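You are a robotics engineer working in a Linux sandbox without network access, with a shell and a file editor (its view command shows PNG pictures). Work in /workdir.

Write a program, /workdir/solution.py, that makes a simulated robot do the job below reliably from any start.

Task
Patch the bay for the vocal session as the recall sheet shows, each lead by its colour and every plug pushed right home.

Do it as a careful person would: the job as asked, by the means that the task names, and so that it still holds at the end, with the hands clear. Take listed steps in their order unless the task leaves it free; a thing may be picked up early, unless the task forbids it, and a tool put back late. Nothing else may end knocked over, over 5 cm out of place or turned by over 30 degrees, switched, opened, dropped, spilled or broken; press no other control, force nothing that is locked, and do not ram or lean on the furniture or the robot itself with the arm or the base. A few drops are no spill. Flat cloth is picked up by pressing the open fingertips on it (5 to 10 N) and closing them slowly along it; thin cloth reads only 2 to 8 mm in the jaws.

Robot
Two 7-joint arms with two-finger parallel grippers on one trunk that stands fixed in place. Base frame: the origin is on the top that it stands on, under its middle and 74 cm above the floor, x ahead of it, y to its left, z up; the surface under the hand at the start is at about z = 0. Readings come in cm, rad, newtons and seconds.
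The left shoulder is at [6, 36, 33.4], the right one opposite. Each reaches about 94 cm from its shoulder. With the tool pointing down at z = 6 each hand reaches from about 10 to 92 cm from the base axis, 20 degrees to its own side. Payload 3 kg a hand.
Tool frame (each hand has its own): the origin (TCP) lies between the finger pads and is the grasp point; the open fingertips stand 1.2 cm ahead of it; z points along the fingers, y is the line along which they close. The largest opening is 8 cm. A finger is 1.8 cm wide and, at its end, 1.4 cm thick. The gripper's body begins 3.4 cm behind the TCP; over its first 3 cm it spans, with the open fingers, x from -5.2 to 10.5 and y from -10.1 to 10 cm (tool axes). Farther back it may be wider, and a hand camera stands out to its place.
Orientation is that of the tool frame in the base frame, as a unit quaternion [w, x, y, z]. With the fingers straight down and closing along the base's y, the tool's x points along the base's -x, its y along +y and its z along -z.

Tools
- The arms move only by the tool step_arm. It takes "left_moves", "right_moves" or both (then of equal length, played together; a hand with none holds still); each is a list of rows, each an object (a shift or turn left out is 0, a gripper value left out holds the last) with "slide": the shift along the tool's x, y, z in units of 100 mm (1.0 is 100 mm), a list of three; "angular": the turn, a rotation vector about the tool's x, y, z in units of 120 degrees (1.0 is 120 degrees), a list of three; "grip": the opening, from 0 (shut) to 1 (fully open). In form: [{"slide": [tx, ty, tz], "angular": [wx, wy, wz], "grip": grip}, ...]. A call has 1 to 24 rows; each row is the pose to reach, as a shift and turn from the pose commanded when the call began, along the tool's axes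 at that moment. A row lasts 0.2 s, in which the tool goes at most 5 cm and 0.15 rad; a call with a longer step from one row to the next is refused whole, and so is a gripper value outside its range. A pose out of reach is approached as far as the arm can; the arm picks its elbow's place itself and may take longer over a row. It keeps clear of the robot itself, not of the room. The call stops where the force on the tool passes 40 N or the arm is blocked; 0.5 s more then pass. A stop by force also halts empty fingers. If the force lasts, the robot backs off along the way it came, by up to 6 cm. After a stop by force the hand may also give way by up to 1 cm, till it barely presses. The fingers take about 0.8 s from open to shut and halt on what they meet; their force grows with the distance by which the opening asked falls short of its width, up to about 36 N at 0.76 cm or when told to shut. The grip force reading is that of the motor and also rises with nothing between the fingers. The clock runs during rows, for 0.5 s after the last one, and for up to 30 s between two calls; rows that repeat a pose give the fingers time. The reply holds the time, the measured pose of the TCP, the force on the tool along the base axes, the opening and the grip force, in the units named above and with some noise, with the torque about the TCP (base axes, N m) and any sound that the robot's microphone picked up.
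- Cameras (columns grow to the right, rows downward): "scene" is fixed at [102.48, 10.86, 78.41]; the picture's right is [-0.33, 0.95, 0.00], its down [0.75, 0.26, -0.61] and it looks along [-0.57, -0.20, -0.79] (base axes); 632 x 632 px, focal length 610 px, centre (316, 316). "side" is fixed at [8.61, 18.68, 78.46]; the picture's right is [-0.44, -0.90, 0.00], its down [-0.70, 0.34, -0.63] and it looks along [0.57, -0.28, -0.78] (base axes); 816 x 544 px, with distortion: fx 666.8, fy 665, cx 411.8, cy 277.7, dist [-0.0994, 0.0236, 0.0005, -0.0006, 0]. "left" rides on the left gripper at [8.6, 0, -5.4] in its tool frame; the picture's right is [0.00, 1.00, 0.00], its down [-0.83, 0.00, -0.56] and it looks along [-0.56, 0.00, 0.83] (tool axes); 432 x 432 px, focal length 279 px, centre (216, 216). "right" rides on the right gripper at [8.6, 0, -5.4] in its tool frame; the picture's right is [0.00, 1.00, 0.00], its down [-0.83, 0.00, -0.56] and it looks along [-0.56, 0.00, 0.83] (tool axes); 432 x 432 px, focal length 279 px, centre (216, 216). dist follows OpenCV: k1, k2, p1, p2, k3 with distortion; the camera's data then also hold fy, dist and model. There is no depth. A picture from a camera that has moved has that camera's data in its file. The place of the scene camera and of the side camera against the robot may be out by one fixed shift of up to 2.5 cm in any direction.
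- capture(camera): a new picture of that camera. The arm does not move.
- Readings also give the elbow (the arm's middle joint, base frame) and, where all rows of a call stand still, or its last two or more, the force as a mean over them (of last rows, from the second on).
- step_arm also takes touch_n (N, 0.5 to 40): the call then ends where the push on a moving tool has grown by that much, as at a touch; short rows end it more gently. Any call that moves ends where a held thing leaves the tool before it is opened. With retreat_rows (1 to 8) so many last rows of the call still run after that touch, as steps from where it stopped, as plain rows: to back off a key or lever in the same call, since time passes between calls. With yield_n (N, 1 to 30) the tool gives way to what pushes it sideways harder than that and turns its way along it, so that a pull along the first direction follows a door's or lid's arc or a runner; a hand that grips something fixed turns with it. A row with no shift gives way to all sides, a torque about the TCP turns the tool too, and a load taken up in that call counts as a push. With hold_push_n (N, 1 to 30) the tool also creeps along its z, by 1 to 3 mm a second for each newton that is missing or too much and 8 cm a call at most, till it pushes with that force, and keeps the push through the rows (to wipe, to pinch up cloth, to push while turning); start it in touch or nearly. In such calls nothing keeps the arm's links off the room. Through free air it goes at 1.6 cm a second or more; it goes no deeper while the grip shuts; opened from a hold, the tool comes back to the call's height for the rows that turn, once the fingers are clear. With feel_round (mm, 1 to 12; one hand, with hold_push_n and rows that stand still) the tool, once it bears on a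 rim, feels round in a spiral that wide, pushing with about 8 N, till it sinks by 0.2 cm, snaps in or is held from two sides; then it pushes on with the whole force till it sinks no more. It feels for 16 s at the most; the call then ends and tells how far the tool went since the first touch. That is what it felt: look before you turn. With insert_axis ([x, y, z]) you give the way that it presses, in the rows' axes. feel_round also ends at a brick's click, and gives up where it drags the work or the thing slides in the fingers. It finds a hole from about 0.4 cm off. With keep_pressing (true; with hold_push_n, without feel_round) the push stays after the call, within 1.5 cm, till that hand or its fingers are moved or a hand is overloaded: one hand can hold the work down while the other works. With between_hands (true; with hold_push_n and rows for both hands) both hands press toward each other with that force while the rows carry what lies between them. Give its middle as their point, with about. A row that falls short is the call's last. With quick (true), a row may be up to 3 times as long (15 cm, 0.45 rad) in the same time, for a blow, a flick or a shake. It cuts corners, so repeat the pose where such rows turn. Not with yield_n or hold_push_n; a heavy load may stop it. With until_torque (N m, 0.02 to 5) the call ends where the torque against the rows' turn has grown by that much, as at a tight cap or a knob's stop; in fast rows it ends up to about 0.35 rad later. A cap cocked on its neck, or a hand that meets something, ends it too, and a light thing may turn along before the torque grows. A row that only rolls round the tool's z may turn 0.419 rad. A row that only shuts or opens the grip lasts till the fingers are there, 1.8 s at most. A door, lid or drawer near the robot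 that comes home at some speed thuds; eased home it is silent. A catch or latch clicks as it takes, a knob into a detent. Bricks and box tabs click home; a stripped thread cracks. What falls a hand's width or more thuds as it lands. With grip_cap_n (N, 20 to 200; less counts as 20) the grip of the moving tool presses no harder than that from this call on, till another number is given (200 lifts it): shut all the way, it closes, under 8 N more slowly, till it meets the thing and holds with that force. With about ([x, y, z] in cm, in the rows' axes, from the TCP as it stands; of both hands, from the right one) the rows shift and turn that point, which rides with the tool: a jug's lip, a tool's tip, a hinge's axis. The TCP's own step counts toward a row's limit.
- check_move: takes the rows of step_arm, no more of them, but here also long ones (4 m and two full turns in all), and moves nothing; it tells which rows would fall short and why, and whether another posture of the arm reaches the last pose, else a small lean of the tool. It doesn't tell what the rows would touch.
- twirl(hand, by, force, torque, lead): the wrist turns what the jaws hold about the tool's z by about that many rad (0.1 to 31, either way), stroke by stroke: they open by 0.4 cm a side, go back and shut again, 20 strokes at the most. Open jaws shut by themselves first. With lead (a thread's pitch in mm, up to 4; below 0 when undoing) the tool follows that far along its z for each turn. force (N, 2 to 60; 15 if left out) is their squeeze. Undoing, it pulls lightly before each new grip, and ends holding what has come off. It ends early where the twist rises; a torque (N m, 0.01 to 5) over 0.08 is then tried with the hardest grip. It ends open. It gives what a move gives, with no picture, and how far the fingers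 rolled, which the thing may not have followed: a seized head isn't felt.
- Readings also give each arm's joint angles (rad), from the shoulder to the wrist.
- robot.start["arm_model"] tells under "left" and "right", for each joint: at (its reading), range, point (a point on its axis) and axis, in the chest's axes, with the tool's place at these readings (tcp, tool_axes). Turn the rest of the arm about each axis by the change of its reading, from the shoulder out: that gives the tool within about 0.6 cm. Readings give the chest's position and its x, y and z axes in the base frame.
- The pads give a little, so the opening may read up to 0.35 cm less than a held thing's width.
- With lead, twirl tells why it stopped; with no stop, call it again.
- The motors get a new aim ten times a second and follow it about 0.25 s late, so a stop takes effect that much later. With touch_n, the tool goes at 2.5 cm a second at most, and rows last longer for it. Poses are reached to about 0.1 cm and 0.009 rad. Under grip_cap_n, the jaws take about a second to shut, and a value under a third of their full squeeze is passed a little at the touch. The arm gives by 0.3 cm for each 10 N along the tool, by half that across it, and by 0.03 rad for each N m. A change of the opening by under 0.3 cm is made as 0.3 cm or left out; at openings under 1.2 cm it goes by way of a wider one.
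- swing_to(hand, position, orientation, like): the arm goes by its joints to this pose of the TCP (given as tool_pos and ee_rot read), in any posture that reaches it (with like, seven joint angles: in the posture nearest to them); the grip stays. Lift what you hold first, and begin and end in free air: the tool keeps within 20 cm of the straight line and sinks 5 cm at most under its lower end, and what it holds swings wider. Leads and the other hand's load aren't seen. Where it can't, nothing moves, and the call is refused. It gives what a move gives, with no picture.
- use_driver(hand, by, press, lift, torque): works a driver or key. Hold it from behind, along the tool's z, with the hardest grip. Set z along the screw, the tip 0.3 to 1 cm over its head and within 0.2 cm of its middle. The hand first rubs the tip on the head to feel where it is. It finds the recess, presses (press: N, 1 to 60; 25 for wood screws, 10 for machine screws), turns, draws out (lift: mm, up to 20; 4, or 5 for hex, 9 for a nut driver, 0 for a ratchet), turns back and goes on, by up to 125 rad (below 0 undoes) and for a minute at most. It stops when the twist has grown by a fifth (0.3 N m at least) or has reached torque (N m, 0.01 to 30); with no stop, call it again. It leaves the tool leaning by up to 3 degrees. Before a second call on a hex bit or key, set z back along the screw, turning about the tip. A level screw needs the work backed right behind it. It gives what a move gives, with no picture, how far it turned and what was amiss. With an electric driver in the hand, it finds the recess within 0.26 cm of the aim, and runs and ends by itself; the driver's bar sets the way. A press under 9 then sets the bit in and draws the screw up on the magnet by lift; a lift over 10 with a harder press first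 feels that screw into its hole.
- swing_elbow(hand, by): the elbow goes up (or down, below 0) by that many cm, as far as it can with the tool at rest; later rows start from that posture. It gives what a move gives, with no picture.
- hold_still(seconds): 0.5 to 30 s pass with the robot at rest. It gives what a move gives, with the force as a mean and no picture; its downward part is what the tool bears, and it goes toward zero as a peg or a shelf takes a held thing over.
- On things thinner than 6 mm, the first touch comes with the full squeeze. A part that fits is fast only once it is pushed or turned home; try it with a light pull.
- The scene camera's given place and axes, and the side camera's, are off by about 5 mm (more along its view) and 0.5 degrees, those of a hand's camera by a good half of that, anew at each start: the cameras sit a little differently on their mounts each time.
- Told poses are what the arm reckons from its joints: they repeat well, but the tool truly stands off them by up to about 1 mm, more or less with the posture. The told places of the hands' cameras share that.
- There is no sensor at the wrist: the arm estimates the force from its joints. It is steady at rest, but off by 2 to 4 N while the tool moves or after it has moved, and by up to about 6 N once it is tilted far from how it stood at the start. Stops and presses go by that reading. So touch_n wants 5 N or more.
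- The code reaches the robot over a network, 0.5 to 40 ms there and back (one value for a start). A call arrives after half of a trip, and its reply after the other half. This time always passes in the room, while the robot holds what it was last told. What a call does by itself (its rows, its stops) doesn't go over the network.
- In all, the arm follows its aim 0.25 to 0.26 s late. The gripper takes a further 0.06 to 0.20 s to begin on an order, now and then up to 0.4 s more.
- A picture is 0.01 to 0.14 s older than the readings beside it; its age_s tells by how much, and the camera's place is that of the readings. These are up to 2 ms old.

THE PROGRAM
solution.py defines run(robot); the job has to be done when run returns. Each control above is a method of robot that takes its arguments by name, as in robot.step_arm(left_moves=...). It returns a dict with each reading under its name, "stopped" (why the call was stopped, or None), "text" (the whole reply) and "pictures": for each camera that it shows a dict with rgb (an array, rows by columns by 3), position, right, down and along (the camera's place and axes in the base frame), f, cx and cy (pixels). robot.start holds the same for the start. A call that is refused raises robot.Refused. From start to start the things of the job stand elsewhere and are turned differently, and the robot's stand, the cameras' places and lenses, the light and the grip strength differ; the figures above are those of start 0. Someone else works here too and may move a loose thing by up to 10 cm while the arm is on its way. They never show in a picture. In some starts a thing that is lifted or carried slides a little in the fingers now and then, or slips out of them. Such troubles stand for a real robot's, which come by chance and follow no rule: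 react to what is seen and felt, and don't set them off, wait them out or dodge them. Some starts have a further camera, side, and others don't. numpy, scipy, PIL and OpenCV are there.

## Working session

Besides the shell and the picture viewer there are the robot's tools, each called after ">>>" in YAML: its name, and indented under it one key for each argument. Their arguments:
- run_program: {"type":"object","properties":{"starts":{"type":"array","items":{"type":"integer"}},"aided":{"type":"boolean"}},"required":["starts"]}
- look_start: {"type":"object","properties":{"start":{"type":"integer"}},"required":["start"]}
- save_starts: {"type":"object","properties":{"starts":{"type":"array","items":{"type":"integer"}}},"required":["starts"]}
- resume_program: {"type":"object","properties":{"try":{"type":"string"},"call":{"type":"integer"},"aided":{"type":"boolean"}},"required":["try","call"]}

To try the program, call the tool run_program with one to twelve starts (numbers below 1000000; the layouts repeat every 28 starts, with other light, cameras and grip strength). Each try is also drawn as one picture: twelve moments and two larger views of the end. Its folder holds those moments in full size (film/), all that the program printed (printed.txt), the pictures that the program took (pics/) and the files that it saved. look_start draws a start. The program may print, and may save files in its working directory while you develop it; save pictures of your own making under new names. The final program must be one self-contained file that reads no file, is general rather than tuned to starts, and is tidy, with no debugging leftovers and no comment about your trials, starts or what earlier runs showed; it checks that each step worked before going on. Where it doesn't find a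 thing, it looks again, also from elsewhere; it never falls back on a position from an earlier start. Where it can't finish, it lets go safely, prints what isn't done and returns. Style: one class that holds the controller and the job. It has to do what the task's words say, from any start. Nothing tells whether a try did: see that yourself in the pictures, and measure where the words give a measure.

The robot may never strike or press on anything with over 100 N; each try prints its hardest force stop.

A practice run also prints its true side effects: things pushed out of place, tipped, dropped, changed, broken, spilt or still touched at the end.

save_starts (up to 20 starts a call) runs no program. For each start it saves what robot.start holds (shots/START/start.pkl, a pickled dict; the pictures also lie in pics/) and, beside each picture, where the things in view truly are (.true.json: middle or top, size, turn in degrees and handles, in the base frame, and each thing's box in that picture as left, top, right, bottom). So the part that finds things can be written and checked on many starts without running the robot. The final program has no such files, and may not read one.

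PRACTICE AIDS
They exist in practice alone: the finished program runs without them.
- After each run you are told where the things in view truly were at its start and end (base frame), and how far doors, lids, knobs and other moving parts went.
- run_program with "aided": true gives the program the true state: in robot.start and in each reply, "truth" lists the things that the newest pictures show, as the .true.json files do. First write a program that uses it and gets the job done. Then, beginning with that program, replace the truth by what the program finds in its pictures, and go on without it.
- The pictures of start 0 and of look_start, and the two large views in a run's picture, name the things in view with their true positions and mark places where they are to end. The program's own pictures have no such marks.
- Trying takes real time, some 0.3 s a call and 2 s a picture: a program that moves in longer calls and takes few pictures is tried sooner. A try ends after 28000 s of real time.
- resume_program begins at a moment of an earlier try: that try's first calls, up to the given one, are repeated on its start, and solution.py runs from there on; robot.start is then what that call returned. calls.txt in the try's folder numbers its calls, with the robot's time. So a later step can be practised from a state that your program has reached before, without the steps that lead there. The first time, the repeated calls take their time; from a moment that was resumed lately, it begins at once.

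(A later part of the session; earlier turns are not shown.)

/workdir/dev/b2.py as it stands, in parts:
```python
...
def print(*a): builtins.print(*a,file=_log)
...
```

View /workdir/tmp/m.png

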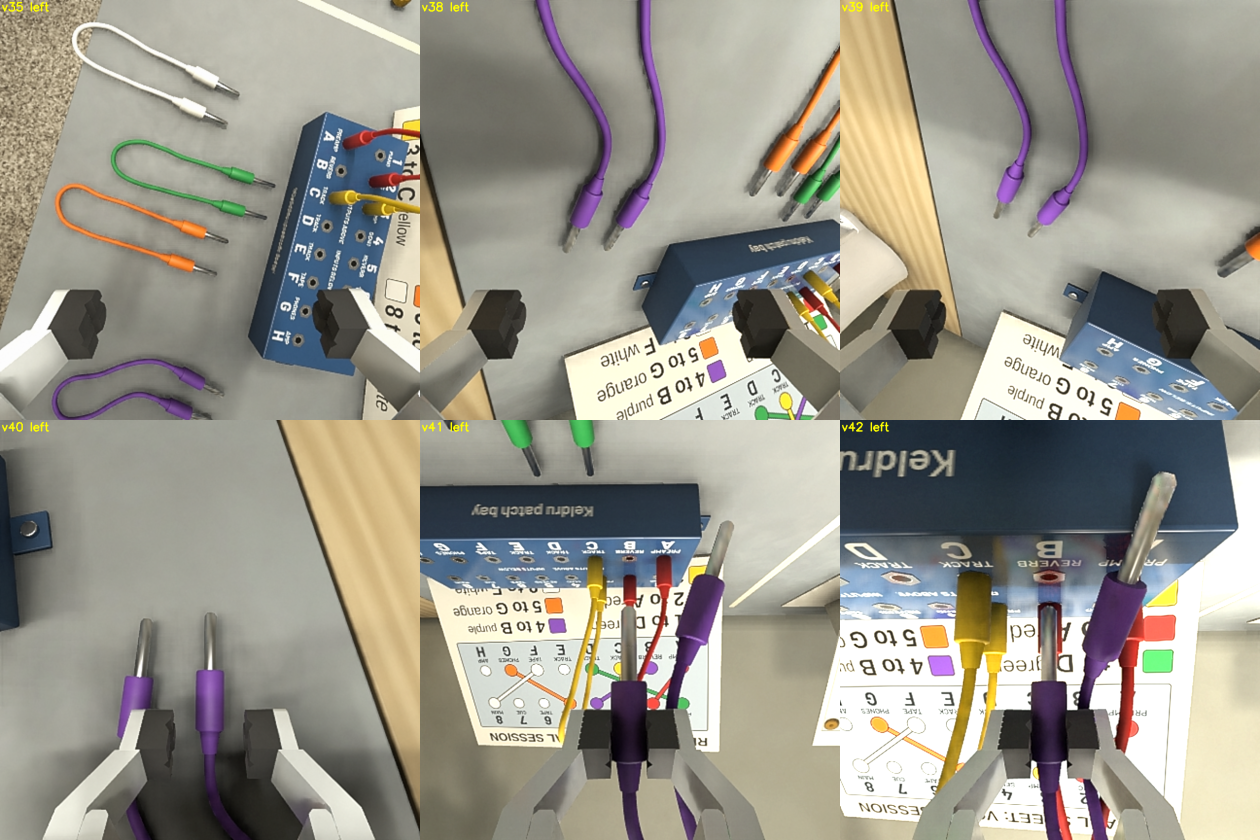

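>>> run_program:
  starts: [140000,140005,140006,345667,345668,345669,700010,700011,700021,980020,980023,980026]

```text
start 140000: the program ran to its end; ended at 1105 s after 569 calls; force stops 0; side effects: none; picture: runs/037_start140000/film.png
truly, at the start (base frame, cm): green jack lead middle [55.4, 0.6, 0.4]; green jack plug middle [57.2, -9.2, 0.7], turned 179.0 degrees; green jack plug middle [53.2, -9.2, 0.7], turned 179.0 degrees; red jack lead middle [37.6, 5.6, 0.4]; red jack plug middle [39.9, -4.1, 0.7], turned -178.0 degrees; red jack plug middle [36.0, -4.2, 0.7], turned -178.0 degrees; yellow jack lead middle [76.4, -1.5, 0.4]; yellow jack plug middle [76.5, -11.5, 0.7], turned 169.0 degrees; yellow jack plug middle [72.6, -10.7, 0.7], turned 169.0 degrees; purple jack lead middle [33.9, -4.1, 0.3]; purple jack plug middle [35.4, -14.2, 0.7], turned 163.0 degrees; purple jack plug middle [31.6, -13.0, 0.7], turned 163.0 degrees; orange jack lead middle [46.0, 1.2, 0.4]; orange jack plug middle [49.0, -8.3, 0.7], turned -174.0 degrees; orange jack plug middle [45.0, -8.8, 0.7], turned -174.0 degrees; white jack lead middle [62.8, 7.4, 0.4]
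truly, at the end (base frame, cm): green jack lead middle [57.3, -23.9, 12.3]; green jack plug middle [62.9, -23.1, 5.4], turned -125.0 degrees; green jack plug middle [53.6, -18.9, 5.4], turned -5.0 degrees; red jack lead middle [59.0, -20.4, 14.6]; red jack plug middle [62.8, -18.9, 5.4], turned -87.0 degrees; red jack plug middle [59.7, -23.1, 5.4], turned -95.0 degrees; yellow jack lead middle [55.9, -20.9, 15.2]; yellow jack plug middle [56.7, -18.9, 5.4], turned -76.0 degrees; yellow jack plug middle [56.7, -23.1, 5.4], turned -76.0 degrees; purple jack lead middle [58.1, -21.8, 12.3]; purple jack plug middle [53.5, -23.1, 5.4], turned 60.0 degrees; purple jack plug middle [59.8, -18.9, 5.4], turned 3.0 degrees; orange jack lead middle [45.9, -25.3, 10.2]; orange jack plug middle [44.2, -18.9, 5.4], turned -3.0 degrees; orange jack plug middle [50.5, -23.1, 5.4], turned 23.0 degrees; white jack lead middle [45.4, -22.7, 14.6]
Done: the bay is patched as the recall sheet shows.

start 140005: the program ran to its end; ended at 1114 s after 571 calls; force stops 0; side effects: none; picture: runs/037_start140005/film.png
truly, at the start (base frame, cm): green jack lead middle [57.4, 4.9, 0.4]; green jack plug middle [58.4, -4.7, 0.7], turned 173.0 degrees; green jack plug middle [54.5, -4.8, 0.7], turned 174.0 degrees; red jack lead middle [39.2, 0.1, 0.4]; red jack plug middle [40.6, -9.8, 0.7], turned 177.0 degrees; red jack plug middle [36.6, -9.6, 0.7], turned 177.0 degrees; yellow jack lead middle [74.2, -1.9, 0.4]; yellow jack plug middle [80.8, -9.5, 0.7], turned -151.0 degrees; yellow jack plug middle [77.3, -11.4, 0.7], turned -151.0 degrees; purple jack lead middle [29.6, -0.2, 0.4]; purple jack plug middle [31.3, -10.0, 0.7], turned 179.0 degrees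; purple jack plug middle [27.3, -9.9, 0.7], turned 179.0 degrees; orange jack lead middle [48.7, 4.4, 0.4]; orange jack plug middle [49.7, -5.5, 0.7], turned 175.0 degrees; orange jack plug middle [45.8, -5.1, 0.7], turned 175.0 degrees; white jack lead middle [64.8, 4.0, 0.4]
truly, at the end (base frame, cm): green jack lead middle [57.7, -23.3, 13.4]; green jack plug middle [62.8, -23.1, 5.4], turned -126.0 degrees; green jack plug middle [53.6, -18.9, 5.4], turned 3.0 degrees; red jack lead middle [60.9, -20.6, 15.1]; red jack plug middle [62.9, -18.9, 5.4], turned -87.0 degrees; red jack plug middle [59.8, -23.1, 5.4], turned -89.0 degrees; yellow jack lead middle [55.9, -21.0, 15.2]; yellow jack plug middle [56.7, -18.9, 5.4], turned -76.0 degrees; yellow jack plug middle [56.7, -23.1, 5.4], turned -80.0 degrees; purple jack lead middle [57.4, -24.2, 13.8]; purple jack plug middle [53.5, -23.1, 5.4], turned 29.0 degrees; purple jack plug middle [59.7, -18.9, 5.4], turned 1.0 degrees; orange jack lead middle [46.1, -25.4, 10.3]; orange jack plug middle [44.2, -18.9, 5.4], turned 5.0 degrees; orange jack plug middle [50.4, -23.1, 5.4], turned 24.0 degrees; white jack lead middle [45.5, -22.6, 14.6]
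Done: the bay is patched as the recall sheet shows.

start 140006: the program ran to its end; ended at 1121 s after 564 calls; force stops 0; side effects: none; picture: runs/037_start140006/film.png
truly, at the start (base frame, cm): green jack lead middle [58.1, 0.1, 0.4]; green jack plug middle [57.5, -9.8, 0.7], turned 165.0 degrees; green jack plug middle [53.6, -8.8, 0.7], turned 165.0 degrees; red jack lead middle [24.7, -10.7, 0.4]; red jack plug middle [31.4, -18.1, 0.7], turned -149.0 degrees; red jack plug middle [28.0, -20.2, 0.7], turned -149.0 degrees; yellow jack lead middle [78.6, 4.9, 0.4]; yellow jack plug middle [79.2, -5.1, 0.7], turned 172.0 degrees; yellow jack plug middle [75.2, -4.5, 0.7], turned 172.0 degrees; purple jack lead middle [29.8, 3.8, 0.4]; purple jack plug middle [33.1, -5.6, 0.7], turned -172.0 degrees; purple jack plug middle [29.1, -6.1, 0.7], turned -172.0 degrees; orange jack lead middle [44.8, 4.4, 0.4]; orange jack plug middle [47.8, -5.1, 0.7], turned -174.0 degrees; orange jack plug middle [43.8, -5.5, 0.7], turned -174.0 degrees; white jack lead middle [70.3, 3.5, 0.4]
truly, at the end (base frame, cm): green jack lead middle [57.7, -23.4, 13.3]; green jack plug middle [62.9, -23.1, 5.4], turned -126.0 degrees; green jack plug middle [53.6, -18.9, 5.4], turned -1.0 degrees; red jack lead middle [60.8, -20.7, 15.1]; red jack plug middle [62.8, -18.9, 5.4], turned -78.0 degrees; red jack plug middle [59.8, -23.1, 5.4], turned -86.0 degrees; yellow jack lead middle [56.0, -21.1, 15.2]; yellow jack plug middle [56.7, -18.9, 5.4], turned -63.0 degrees; yellow jack plug middle [56.7, -23.1, 5.4], turned -71.0 degrees; purple jack lead middle [57.5, -24.3, 13.6]; purple jack plug middle [53.5, -23.1, 5.4], turned 36.0 degrees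; purple jack plug middle [59.7, -18.9, 5.4], turned 0.0 degrees; orange jack lead middle [46.1, -25.4, 10.7]; orange jack plug middle [44.2, -18.9, 5.4], turned -1.0 degrees; orange jack plug middle [50.5, -23.1, 5.4], turned 23.0 degrees; white jack lead middle [45.4, -23.3, 14.3]
Done: the bay is patched as the recall sheet shows.

start 345667: the program ran to its end; ended at 1263 s after 614 calls; force stops 1, the hardest at 40 N; side effects: none; picture: runs/037_start345667/film.png
truly, at the start (base frame, cm): green jack lead middle [57.0, 2.6, 0.4]; green jack plug middle [58.9, -7.2, 0.7], turned 180.0 degrees; green jack plug middle [54.9, -7.2, 0.7], turned 180.0 degrees; red jack lead middle [39.8, 0.4, 0.4]; red jack plug middle [39.9, -9.5, 0.7], turned 169.0 degrees; red jack plug middle [36.0, -8.8, 0.7], turned 169.0 degrees; yellow jack lead middle [71.3, -8.3, 0.4]; yellow jack plug middle [77.3, -16.3, 0.7], turned -155.0 degrees; yellow jack plug middle [73.7, -18.0, 0.7], turned -155.0 degrees; purple jack lead middle [32.5, 5.6, 0.4]; purple jack plug middle [30.8, -4.3, 0.7], turned 159.0 degrees; purple jack plug middle [27.1, -2.8, 0.7], turned 159.0 degrees; orange jack lead middle [47.1, 5.7, 0.4]; orange jack plug middle [50.4, -3.8, 0.7], turned -172.0 degrees; orange jack plug middle [46.4, -4.3, 0.7], turned -172.0 degrees; white jack lead middle [66.5, -0.6, 0.7]
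truly, at the end (base frame, cm): green jack lead middle [57.8, -23.5, 13.3]; green jack plug middle [62.9, -23.1, 5.4], turned -88.0 degrees; green jack plug middle [53.6, -18.9, 5.4], turned 3.0 degrees; red jack lead middle [61.0, -20.7, 15.1]; red jack plug middle [62.9, -18.9, 5.4], turned -73.0 degrees; red jack plug middle [59.8, -23.1, 5.4], turned -79.0 degrees; yellow jack lead middle [56.0, -21.0, 15.2]; yellow jack plug middle [56.7, -18.9, 5.4], turned -64.0 degrees; yellow jack plug middle [56.7, -23.1, 5.4], turned -73.0 degrees; purple jack lead middle [57.6, -24.3, 13.5]; purple jack plug middle [53.5, -23.1, 5.4], turned 25.0 degrees; purple jack plug middle [59.7, -18.9, 5.4], turned 4.0 degrees; orange jack lead middle [46.3, -25.4, 9.8]; orange jack plug middle [44.3, -18.9, 5.4], turned 4.0 degrees; orange jack plug middle [50.4, -23.1, 5.4], turned 29.0 degrees; white jack lead middle [45.7, -23.6, 13.9]
Done: the bay is patched as the recall sheet shows.

start 345668: the program ran to its end; ended at 1176 s after 584 calls; force stops 0; side effects: none; picture: runs/037_start345668/film.png
truly, at the start (base frame, cm): green jack lead middle [60.5, -0.2, 0.4]; green jack plug middle [60.5, -10.1, 0.7], turned 168.0 degrees; green jack plug middle [56.6, -9.3, 0.7], turned 169.0 degrees; red jack lead middle [36.4, 0.7, 0.4]; red jack plug middle [39.5, -8.8, 0.7], turned -174.0 degrees; red jack plug middle [35.5, -9.3, 0.7], turned -173.0 degrees; yellow jack lead middle [74.9, -9.2, 0.4]; yellow jack plug middle [78.8, -18.4, 0.7], turned -168.0 degrees; yellow jack plug middle [74.9, -19.3, 0.7], turned -168.0 degrees; purple jack lead middle [27.6, -0.8, 0.4]; purple jack plug middle [29.6, -10.6, 0.7], turned -180.0 degrees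; purple jack plug middle [25.6, -10.7, 0.7], turned -180.0 degrees; orange jack lead middle [49.7, 1.8, 0.4]; orange jack plug middle [52.4, -7.8, 0.7], turned -176.0 degrees; orange jack plug middle [48.4, -8.1, 0.7], turned -176.0 degrees; white jack lead middle [66.5, 1.7, 0.4]
truly, at the end (base frame, cm): green jack lead middle [57.7, -23.4, 13.3]; green jack plug middle [62.9, -23.1, 5.4], turned -100.0 degrees; green jack plug middle [53.6, -18.9, 5.4], turned 4.0 degrees; red jack lead middle [61.1, -20.7, 15.1]; red jack plug middle [62.9, -18.9, 5.4], turned -85.0 degrees; red jack plug middle [59.8, -23.1, 5.4], turned -88.0 degrees; yellow jack lead middle [55.6, -20.9, 15.1]; yellow jack plug middle [56.7, -18.9, 5.4], turned -67.0 degrees; yellow jack plug middle [56.7, -23.1, 5.4], turned -83.0 degrees; purple jack lead middle [57.6, -24.3, 13.6]; purple jack plug middle [53.5, -23.1, 5.4], turned 23.0 degrees; purple jack plug middle [59.8, -18.9, 5.4], turned 2.0 degrees; orange jack lead middle [46.0, -25.4, 10.6]; orange jack plug middle [44.2, -18.9, 5.4], turned 1.0 degrees; orange jack plug middle [50.4, -23.1, 5.4], turned 24.0 degrees; white jack lead middle [45.4, -22.8, 14.6]
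Done: the bay is patched as the recall sheet shows.

start 345669: the program ran to its end; ended at 1080 s after 524 calls; force stops 0; side effects: none; picture: runs/037_start345669/film.png
truly, at the start (base frame, cm): green jack lead middle [56.7, 2.6, 0.4]; green jack plug middle [57.2, -7.3, 0.7], turned 172.0 degrees; green jack plug middle [53.3, -6.8, 0.7], turned 172.0 degrees; red jack lead middle [37.3, 0.1, 0.4]; red jack plug middle [39.6, -9.5, 0.7], turned -178.0 degrees; red jack plug middle [35.6, -9.8, 0.7], turned -180.0 degrees; yellow jack lead middle [75.7, -9.8, 0.4]; yellow jack plug middle [76.2, -19.8, 0.7], turned 171.0 degrees; yellow jack plug middle [72.2, -19.2, 0.7], turned 171.0 degrees; purple jack lead middle [30.8, -5.5, 0.4]; purple jack plug middle [29.5, -15.5, 0.7], turned 161.0 degrees; purple jack plug middle [25.7, -14.1, 0.7], turned 161.0 degrees; orange jack lead middle [43.5, 2.7, 0.4]; orange jack plug middle [48.7, -5.8, 0.7], turned -160.0 degrees; orange jack plug middle [45.0, -7.2, 0.7], turned -160.0 degrees; white jack lead middle [64.1, 2.4, 0.4]
truly, at the end (base frame, cm): green jack lead middle [57.8, -22.7, 14.6]; green jack plug middle [53.6, -18.9, 5.4], turned 0.0 degrees; green jack plug middle [62.9, -23.1, 5.4], turned -26.0 degrees; red jack lead middle [63.9, -25.1, 10.8]; red jack plug middle [59.7, -23.1, 5.4], turned -17.0 degrees; red jack plug middle [62.9, -18.9, 5.4], turned 2.0 degrees; yellow jack lead middle [55.3, -22.3, 12.6]; yellow jack plug middle [56.7, -18.9, 5.4], turned -73.0 degrees; yellow jack plug middle [56.7, -23.1, 5.4], turned -74.0 degrees; purple jack lead middle [58.1, -24.6, 13.2]; purple jack plug middle [53.5, -23.1, 5.4], turned 24.0 degrees; purple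 jack plug middle [59.7, -18.9, 5.4], turned 2.0 degrees; orange jack lead middle [46.3, -25.5, 10.0]; orange jack plug middle [44.2, -18.9, 5.4], turned 3.0 degrees; orange jack plug middle [50.4, -23.1, 5.4], turned 34.0 degrees; white jack lead middle [45.3, -23.3, 14.4]
Done: the bay is patched as the recall sheet shows.

start 700010: the program ran to its end; ended at 1219 s after 616 calls; force stops 0; side effects: none; picture: runs/037_start700010/film.png
truly, at the start (base frame, cm): green jack lead middle [59.3, 5.2, 0.4]; green jack plug middle [60.1, -4.7, 0.7], turned 173.0 degrees; green jack plug middle [56.2, -4.3, 0.7], turned 173.0 degrees; red jack lead middle [36.9, 6.2, 0.4]; red jack plug middle [41.6, -2.7, 0.7], turned -164.0 degrees; red jack plug middle [37.7, -3.8, 0.7], turned -164.0 degrees; yellow jack lead middle [72.9, 3.0, 0.4]; yellow jack plug middle [79.6, -4.4, 0.7], turned -149.0 degrees; yellow jack plug middle [76.2, -6.4, 0.7], turned -149.0 degrees; purple jack lead middle [26.0, -2.6, 0.4]; purple jack plug middle [30.0, -11.8, 0.7], turned -168.0 degrees; purple jack plug middle [26.1, -12.6, 0.7], turned -168.0 degrees; orange jack lead middle [51.2, 1.7, 0.4]; orange jack plug middle [52.4, -8.2, 0.7], turned 176.0 degrees; orange jack plug middle [48.4, -7.9, 0.7], turned 176.0 degrees; white jack lead middle [72.3, -7.6, 0.4]
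truly, at the end (base frame, cm): green jack lead middle [57.8, -23.2, 13.5]; green jack plug middle [62.9, -23.1, 5.4], turned -122.0 degrees; green jack plug middle [53.6, -18.9, 5.4], turned 5.0 degrees; red jack lead middle [60.8, -20.6, 15.1]; red jack plug middle [62.9, -18.9, 5.4], turned -85.0 degrees; red jack plug middle [59.8, -23.1, 5.4], turned -89.0 degrees; yellow jack lead middle [55.9, -20.8, 15.2]; yellow jack plug middle [56.7, -18.9, 5.4], turned -77.0 degrees; yellow jack plug middle [56.7, -23.1, 5.4], turned -93.0 degrees; purple jack lead middle [57.3, -23.9, 14.1]; purple jack plug middle [53.5, -23.1, 5.4], turned 29.0 degrees; purple jack plug middle [59.8, -18.9, 5.4], turned -14.0 degrees; orange jack lead middle [46.2, -25.5, 10.0]; orange jack plug middle [44.2, -18.9, 5.4], turned 3.0 degrees; orange jack plug middle [50.4, -23.1, 5.4], turned 30.0 degrees; white jack lead middle [45.5, -23.0, 14.5]
Setback: no plug is in the fingers
Done: the bay is patched as the recall sheet shows.

start 700011: the program ran to its end; ended at 1191 s after 595 calls; force stops 0; side effects: none; picture: runs/037_start700011/film.png
truly, at the start (base frame, cm): green jack lead middle [52.7, 5.5, 0.4]; green jack plug middle [57.6, -3.1, 0.7], turned -162.0 degrees; green jack plug middle [53.8, -4.4, 0.7], turned -162.0 degrees; red jack lead middle [37.6, 3.1, 0.4]; red jack plug middle [39.9, -6.6, 0.7], turned -178.0 degrees; red jack plug middle [35.9, -6.7, 0.7], turned -178.0 degrees; yellow jack lead middle [70.1, -10.8, 0.4]; yellow jack plug middle [76.1, -18.8, 0.7], turned -155.0 degrees; yellow jack plug middle [72.5, -20.6, 0.7], turned -154.0 degrees; purple jack lead middle [29.2, -12.7, 0.4]; purple jack plug middle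 [33.9, -21.5, 0.7], turned -163.0 degrees; purple jack plug middle [30.1, -22.6, 0.7], turned -163.0 degrees; orange jack lead middle [44.8, 3.7, 0.4]; orange jack plug middle [48.7, -5.5, 0.7], turned -169.0 degrees; orange jack plug middle [44.8, -6.3, 0.7], turned -168.0 degrees; white jack lead middle [62.2, 5.1, 0.3]
truly, at the end (base frame, cm): green jack lead middle [57.8, -23.5, 13.2]; green jack plug middle [62.9, -23.1, 5.4], turned -124.0 degrees; green jack plug middle [53.6, -18.9, 5.4], turned 4.0 degrees; red jack lead middle [60.9, -20.7, 15.1]; red jack plug middle [62.9, -18.9, 5.4], turned -83.0 degrees; red jack plug middle [59.8, -23.1, 5.4], turned -86.0 degrees; yellow jack lead middle [56.0, -21.0, 15.2]; yellow jack plug middle [56.7, -18.9, 5.4], turned -63.0 degrees; yellow jack plug middle [56.7, -23.1, 5.4], turned -74.0 degrees; purple jack lead middle [57.4, -24.3, 13.6]; purple jack plug middle [53.5, -23.1, 5.4], turned 26.0 degrees; purple jack plug middle [59.7, -18.9, 5.4], turned 6.0 degrees; orange jack lead middle [46.1, -25.4, 9.9]; orange jack plug middle [44.2, -18.9, 5.4], turned -2.0 degrees; orange jack plug middle [50.4, -23.1, 5.4], turned 24.0 degrees; white jack lead middle [45.4, -23.1, 14.4]
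Done: the bay is patched as the recall sheet shows.

start 700021: the program ran to its end; ended at 1235 s after 659 calls; force stops 0; side effects: none; picture: runs/037_start700021/film.png
truly, at the start (base frame, cm): green jack lead middle [56.8, -4.1, 0.4]; green jack plug middle [58.5, -14.0, 0.7], turned 172.0 degrees; green jack plug middle [54.6, -13.5, 0.7], turned 172.0 degrees; red jack lead middle [33.5, -13.7, 0.4]; red jack plug middle [33.1, -22.4, 0.7], turned -176.0 degrees; red jack plug middle [29.1, -22.7, 0.7], turned -176.0 degrees; yellow jack lead middle [74.4, -13.8, 0.4]; yellow jack plug middle [80.0, -22.1, 0.7], turned -157.0 degrees; yellow jack plug middle [76.3, -23.7, 0.7], turned -157.0 degrees; purple jack lead middle [30.8, 0.1, 0.3]; purple jack plug middle [33.1, -9.6, 0.8], turned -178.0 degrees; purple jack plug middle [29.1, -9.8, 0.7], turned -178.0 degrees; orange jack lead middle [47.1, -0.4, 0.4]; orange jack plug middle [48.0, -10.4, 0.7], turned 174.0 degrees; orange jack plug middle [44.0, -9.9, 0.7], turned 174.0 degrees; white jack lead middle [54.4, 5.2, 0.4]
truly, at the end (base frame, cm): green jack lead middle [57.6, -28.2, 13.4]; green jack plug middle [62.8, -28.1, 5.4], turned -135.0 degrees; green jack plug middle [53.5, -23.9, 5.4], turned 4.0 degrees; red jack lead middle [57.7, -24.6, 9.4]; red jack plug middle [62.8, -23.9, 5.4], turned -45.0 degrees; red jack plug middle [59.8, -28.1, 5.4], turned -79.0 degrees; yellow jack lead middle [55.8, -26.2, 15.2]; yellow jack plug middle [56.7, -23.9, 5.4], turned -79.0 degrees; yellow jack plug middle [56.7, -28.1, 5.4], turned -84.0 degrees; purple jack lead middle [58.4, -29.4, 13.0]; purple jack plug middle [53.5, -28.1, 5.4], turned 36.0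 degrees; purple jack plug middle [59.8, -23.9, 5.4], turned 4.0 degrees; orange jack lead middle [45.9, -30.4, 9.3]; orange jack plug middle [44.2, -23.9, 5.4], turned -7.0 degrees; orange jack plug middle [50.4, -28.1, 5.4], turned 26.0 degrees; white jack lead middle [45.7, -27.7, 9.9]
Done: the bay is patched as the recall sheet shows.

start 980020: the program ran to its end; ended at 1145 s after 573 calls; force stops 0; side effects: none; picture: runs/037_start980020/film.png
truly, at the start (base frame, cm): green jack lead middle [55.1, 4.4, 0.4]; green jack plug middle [59.4, -4.6, 0.7], turned -165.0 degrees; green jack plug middle [55.5, -5.6, 0.7], turned -167.0 degrees; red jack lead middle [40.2, -0.3, 0.4]; red jack plug middle [40.3, -10.3, 0.7], turned 169.0 degrees; red jack plug middle [36.4, -9.5, 0.7], turned 169.0 degrees; yellow jack lead middle [76.2, 0.8, 0.4]; yellow jack plug middle [76.9, -9.1, 0.7], turned 172.0 degrees; yellow jack plug middle [72.9, -8.6, 0.7], turned 172.0 degrees; purple jack lead middle [24.2, -0.4, 0.4]; purple jack plug middle [29.4, -9.0, 0.7], turned -160.0 degrees; purple jack plug middle [25.6, -10.3, 0.7], turned -160.0 degrees; orange jack lead middle [49.9, 5.1, 0.6]; orange jack plug middle [47.4, -4.4, 0.7], turned 155.0 degrees; orange jack plug middle [45.0, -3.5, 0.7], turned 161.0 degrees; white jack lead middle [64.4, 0.5, 0.4]
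truly, at the end (base frame, cm): green jack lead middle [57.7, -23.2, 13.4]; green jack plug middle [62.8, -23.1, 5.4], turned -125.0 degrees; green jack plug middle [53.6, -18.9, 5.4], turned -1.0 degrees; red jack lead middle [60.7, -20.5, 15.1]; red jack plug middle [62.9, -18.9, 5.4], turned -86.0 degrees; red jack plug middle [59.8, -23.1, 5.4], turned -89.0 degrees; yellow jack lead middle [56.0, -21.0, 15.2]; yellow jack plug middle [56.7, -18.9, 5.4], turned -66.0 degrees; yellow jack plug middle [56.7, -23.1, 5.4], turned -71.0 degrees; purple jack lead middle [57.4, -24.0, 13.9]; purple jack plug middle [53.5, -23.1, 5.4], turned 42.0 degrees; purple jack plug middle [59.8, -18.9, 5.4], turned -6.0 degrees; orange jack lead middle [45.8, -25.3, 10.2]; orange jack plug middle [44.2, -18.9, 5.4], turned -9.0 degrees; orange jack plug middle [50.4, -23.1, 5.4], turned 22.0 degrees; white jack lead middle [45.4, -23.1, 14.4]
Done: the bay is patched as the recall sheet shows.

start 980023: the program ran to its end; ended at 1106 s after 576 calls; force stops 0; side effects: none; picture: runs/037_start980023/film.png
truly, at the start (base frame, cm): green jack lead middle [54.7, 4.7, 0.4]; green jack plug middle [59.0, -4.3, 0.7], turned -166.0 degrees; green jack plug middle [55.2, -5.3, 0.7], turned -166.0 degrees; red jack lead middle [39.3, 7.0, 0.4]; red jack plug middle [41.9, -2.6, 0.7], turned -176.0 degrees; red jack plug middle [37.9, -2.9, 0.7], turned -176.0 degrees; yellow jack lead middle [68.7, -8.2, 1.3]; yellow jack plug middle [74.2, -16.2, 0.7], turned -155.0 degrees; yellow jack plug middle [70.6, -17.9, 0.7], turned -155.0 degrees; purple jack lead middle [29.2, -6.9, 0.4]; purple jack plug middle [30.4, -16.8, 0.7], turned 176.0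 degrees; purple jack plug middle [26.4, -16.5, 0.7], turned 176.0 degrees; orange jack lead middle [45.4, 1.5, 0.4]; orange jack plug middle [49.9, -7.4, 0.7], turned -165.0 degrees; orange jack plug middle [46.0, -8.4, 0.7], turned -165.0 degrees; white jack lead middle [70.0, 3.2, 0.4]
truly, at the end (base frame, cm): green jack lead middle [57.8, -23.5, 13.3]; green jack plug middle [62.9, -23.1, 5.4], turned -112.0 degrees; green jack plug middle [53.6, -18.9, 5.4], turned 4.0 degrees; red jack lead middle [61.2, -20.8, 15.1]; red jack plug middle [62.9, -18.9, 5.4], turned -84.0 degrees; red jack plug middle [59.8, -23.1, 5.4], turned -91.0 degrees; yellow jack lead middle [55.9, -20.4, 11.0]; yellow jack plug middle [56.7, -18.9, 5.4], turned -26.0 degrees; yellow jack plug middle [56.6, -23.1, 5.4], turned -73.0 degrees; purple jack lead middle [57.6, -24.3, 13.6]; purple jack plug middle [53.5, -23.1, 5.4], turned 26.0 degrees; purple jack plug middle [59.7, -18.9, 5.4], turned -3.0 degrees; orange jack lead middle [46.1, -25.4, 10.4]; orange jack plug middle [44.2, -18.9, 5.4], turned 0.0 degrees; orange jack plug middle [50.5, -23.1, 5.4], turned 28.0 degrees; white jack lead middle [45.4, -23.2, 14.4]
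Done: the bay is patched as the recall sheet shows.

start 980026: the program ran to its end; ended at 1196 s after 588 calls; force stops 0; side effects: none; picture: runs/037_start980026/film.png
truly, at the start (base frame, cm): green jack lead middle [54.9, -0.6, 0.4]; green jack plug middle [56.9, -10.4, 0.7], turned 180.0 degrees; green jack plug middle [52.9, -10.4, 0.7], turned -180.0 degrees; red jack lead middle [35.6, 1.7, 0.4]; red jack plug middle [40.9, -6.8, 0.7], turned -160.0 degrees; red jack plug middle [37.1, -8.1, 0.7], turned -160.0 degrees; yellow jack lead middle [74.0, 0.0, 0.4]; yellow jack plug middle [78.1, -9.1, 0.7], turned -167.0 degrees; yellow jack plug middle [74.2, -10.0, 0.7], turned -167.0 degrees; purple jack lead middle [33.3, -7.1, 0.4]; purple jack plug middle [33.3, -17.2, 0.7], turned 150.0 degrees; purple jack plug middle [29.8, -15.2, 0.7], turned 150.0 degrees; orange jack lead middle [48.0, 3.3, 0.4]; orange jack plug middle [49.3, -6.6, 0.7], turned 176.0 degrees; orange jack plug middle [45.3, -6.3, 0.7], turned 176.0 degrees; white jack lead middle [65.6, 6.6, 0.4]
truly, at the end (base frame, cm): green jack lead middle [57.3, -23.2, 14.3]; green jack plug middle [53.5, -18.9, 5.4], turned 1.0 degrees; green jack plug middle [62.8, -23.1, 5.4], turned -26.0 degrees; red jack lead middle [63.8, -25.2, 10.0]; red jack plug middle [59.7, -23.1, 5.4], turned -15.0 degrees; red jack plug middle [62.8, -18.9, 5.4], turned 3.0 degrees; yellow jack lead middle [53.7, -24.5, 9.3]; yellow jack plug middle [56.7, -18.9, 5.4], turned -72.0 degrees; yellow jack plug middle [56.7, -23.1, 5.4], turned -69.0 degrees; purple jack lead middle [57.8, -24.2, 9.8]; purple jack plug middle [53.5, -23.1, 5.4], turned 26.0 degrees; purple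 jack plug middle [59.7, -18.9, 5.4], turned 4.0 degrees; orange jack lead middle [46.0, -25.5, 10.4]; orange jack plug middle [44.3, -18.9, 5.4], turned -10.0 degrees; orange jack plug middle [50.4, -23.1, 5.4], turned 21.0 degrees; white jack lead middle [45.3, -23.3, 14.4]
Done: the bay is patched as the recall sheet shows.
```

```bash
cd /workdir/dev; md5sum ../solution.py ../tmp/final036.py; python3 wp.py 037; cat ../runs/037_start700010/printed.txt; python3 - <<'E'
import glob,cv2,numpy as np
fs=sorted(glob.glob('/workdir/runs/037_start700010/pics/*.png'),key=lambda f:int(f.split('/')[-1].split('_')[0]))
fs=[f for f in fs if int(f.split('/')[-1].split('_')[0])>45]
print(len(fs))
t=[]
for f in fs:
    im=cv2.resize(cv2.imread(f),(130,130),interpolation=cv2.INTER_AREA); cv2.putText(im,f.split('/')[-1].split('_')[0],(2,12),0,.45,(0,255,255),1); t.append(im)
while len(t)%11: t.append(t[0]*0)
cv2.imwrite('/workdir/tmp/all700010.png',np.vstack([np.hstack(t[i:i+11]) for i in range(0,len(t),11)]))
E
```

```text
41a6a334b1024be1a2db63144e39fbff  ../solution.py
41a6a334b1024be1a2db63144e39fbff  ../tmp/final036.py
Setback: no plug is in the fingers
Done: the bay is patched as the recall sheet shows.
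83
```

View /workdir/tmp/white037.png

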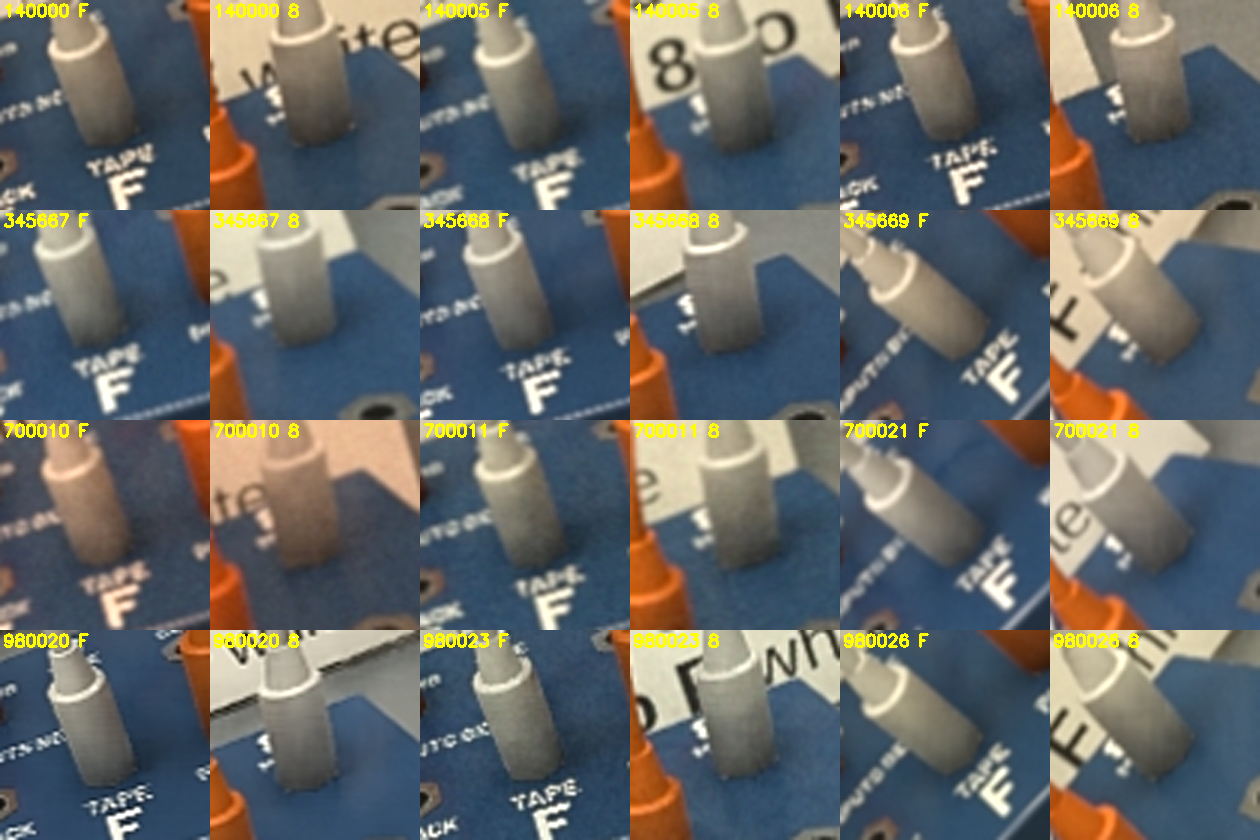

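View /workdir/tmp/all700010.png

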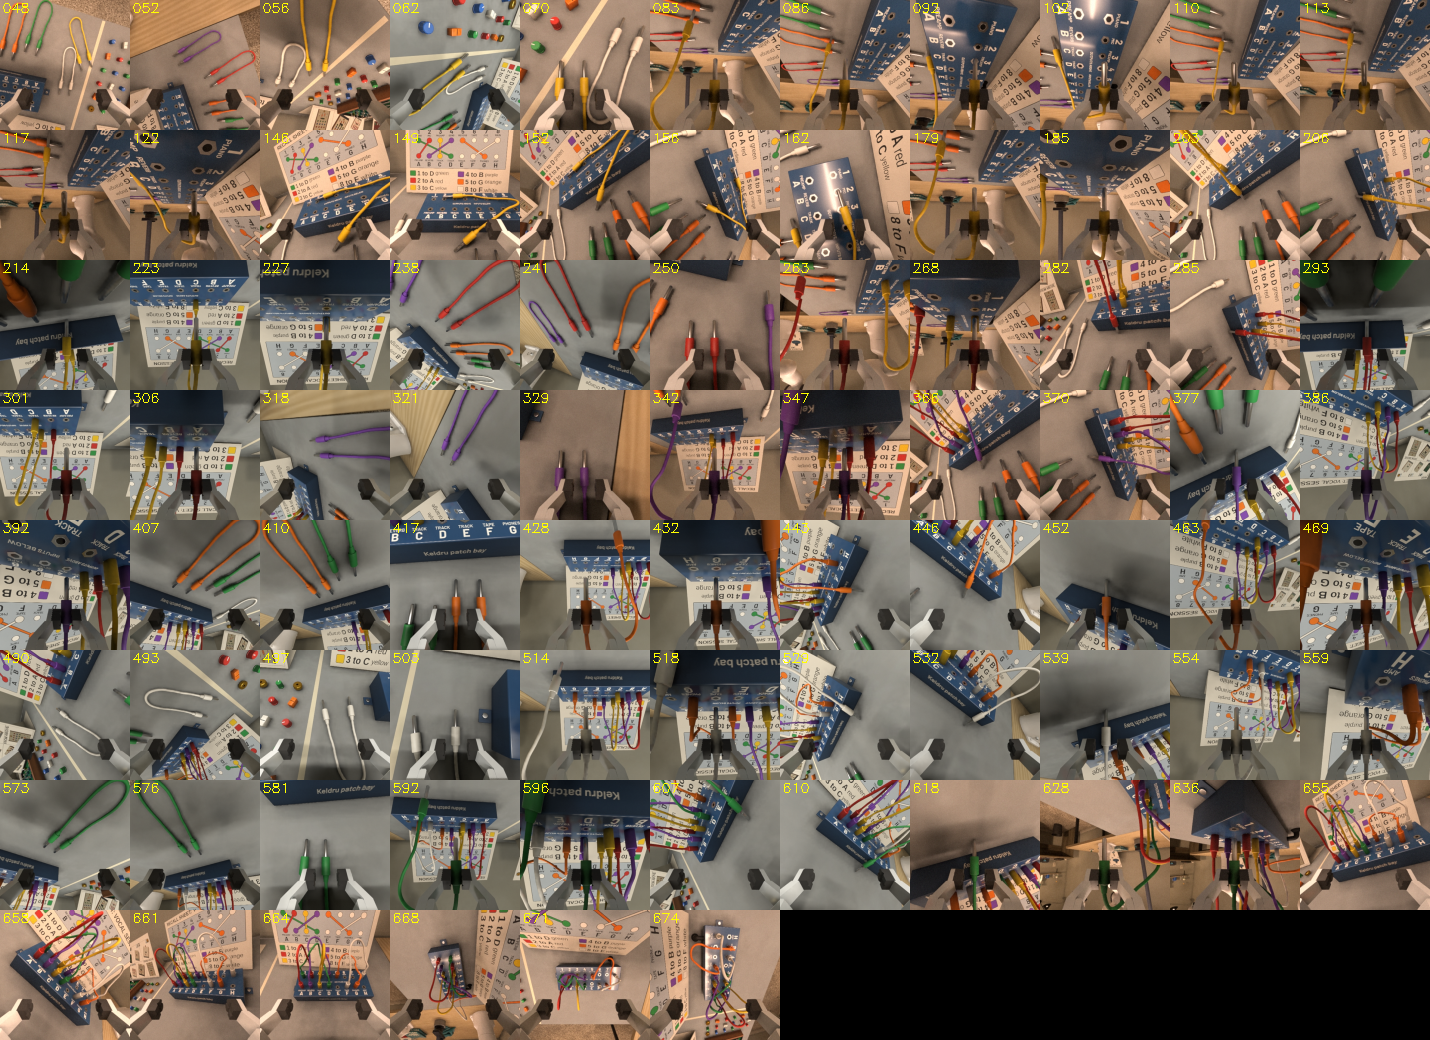

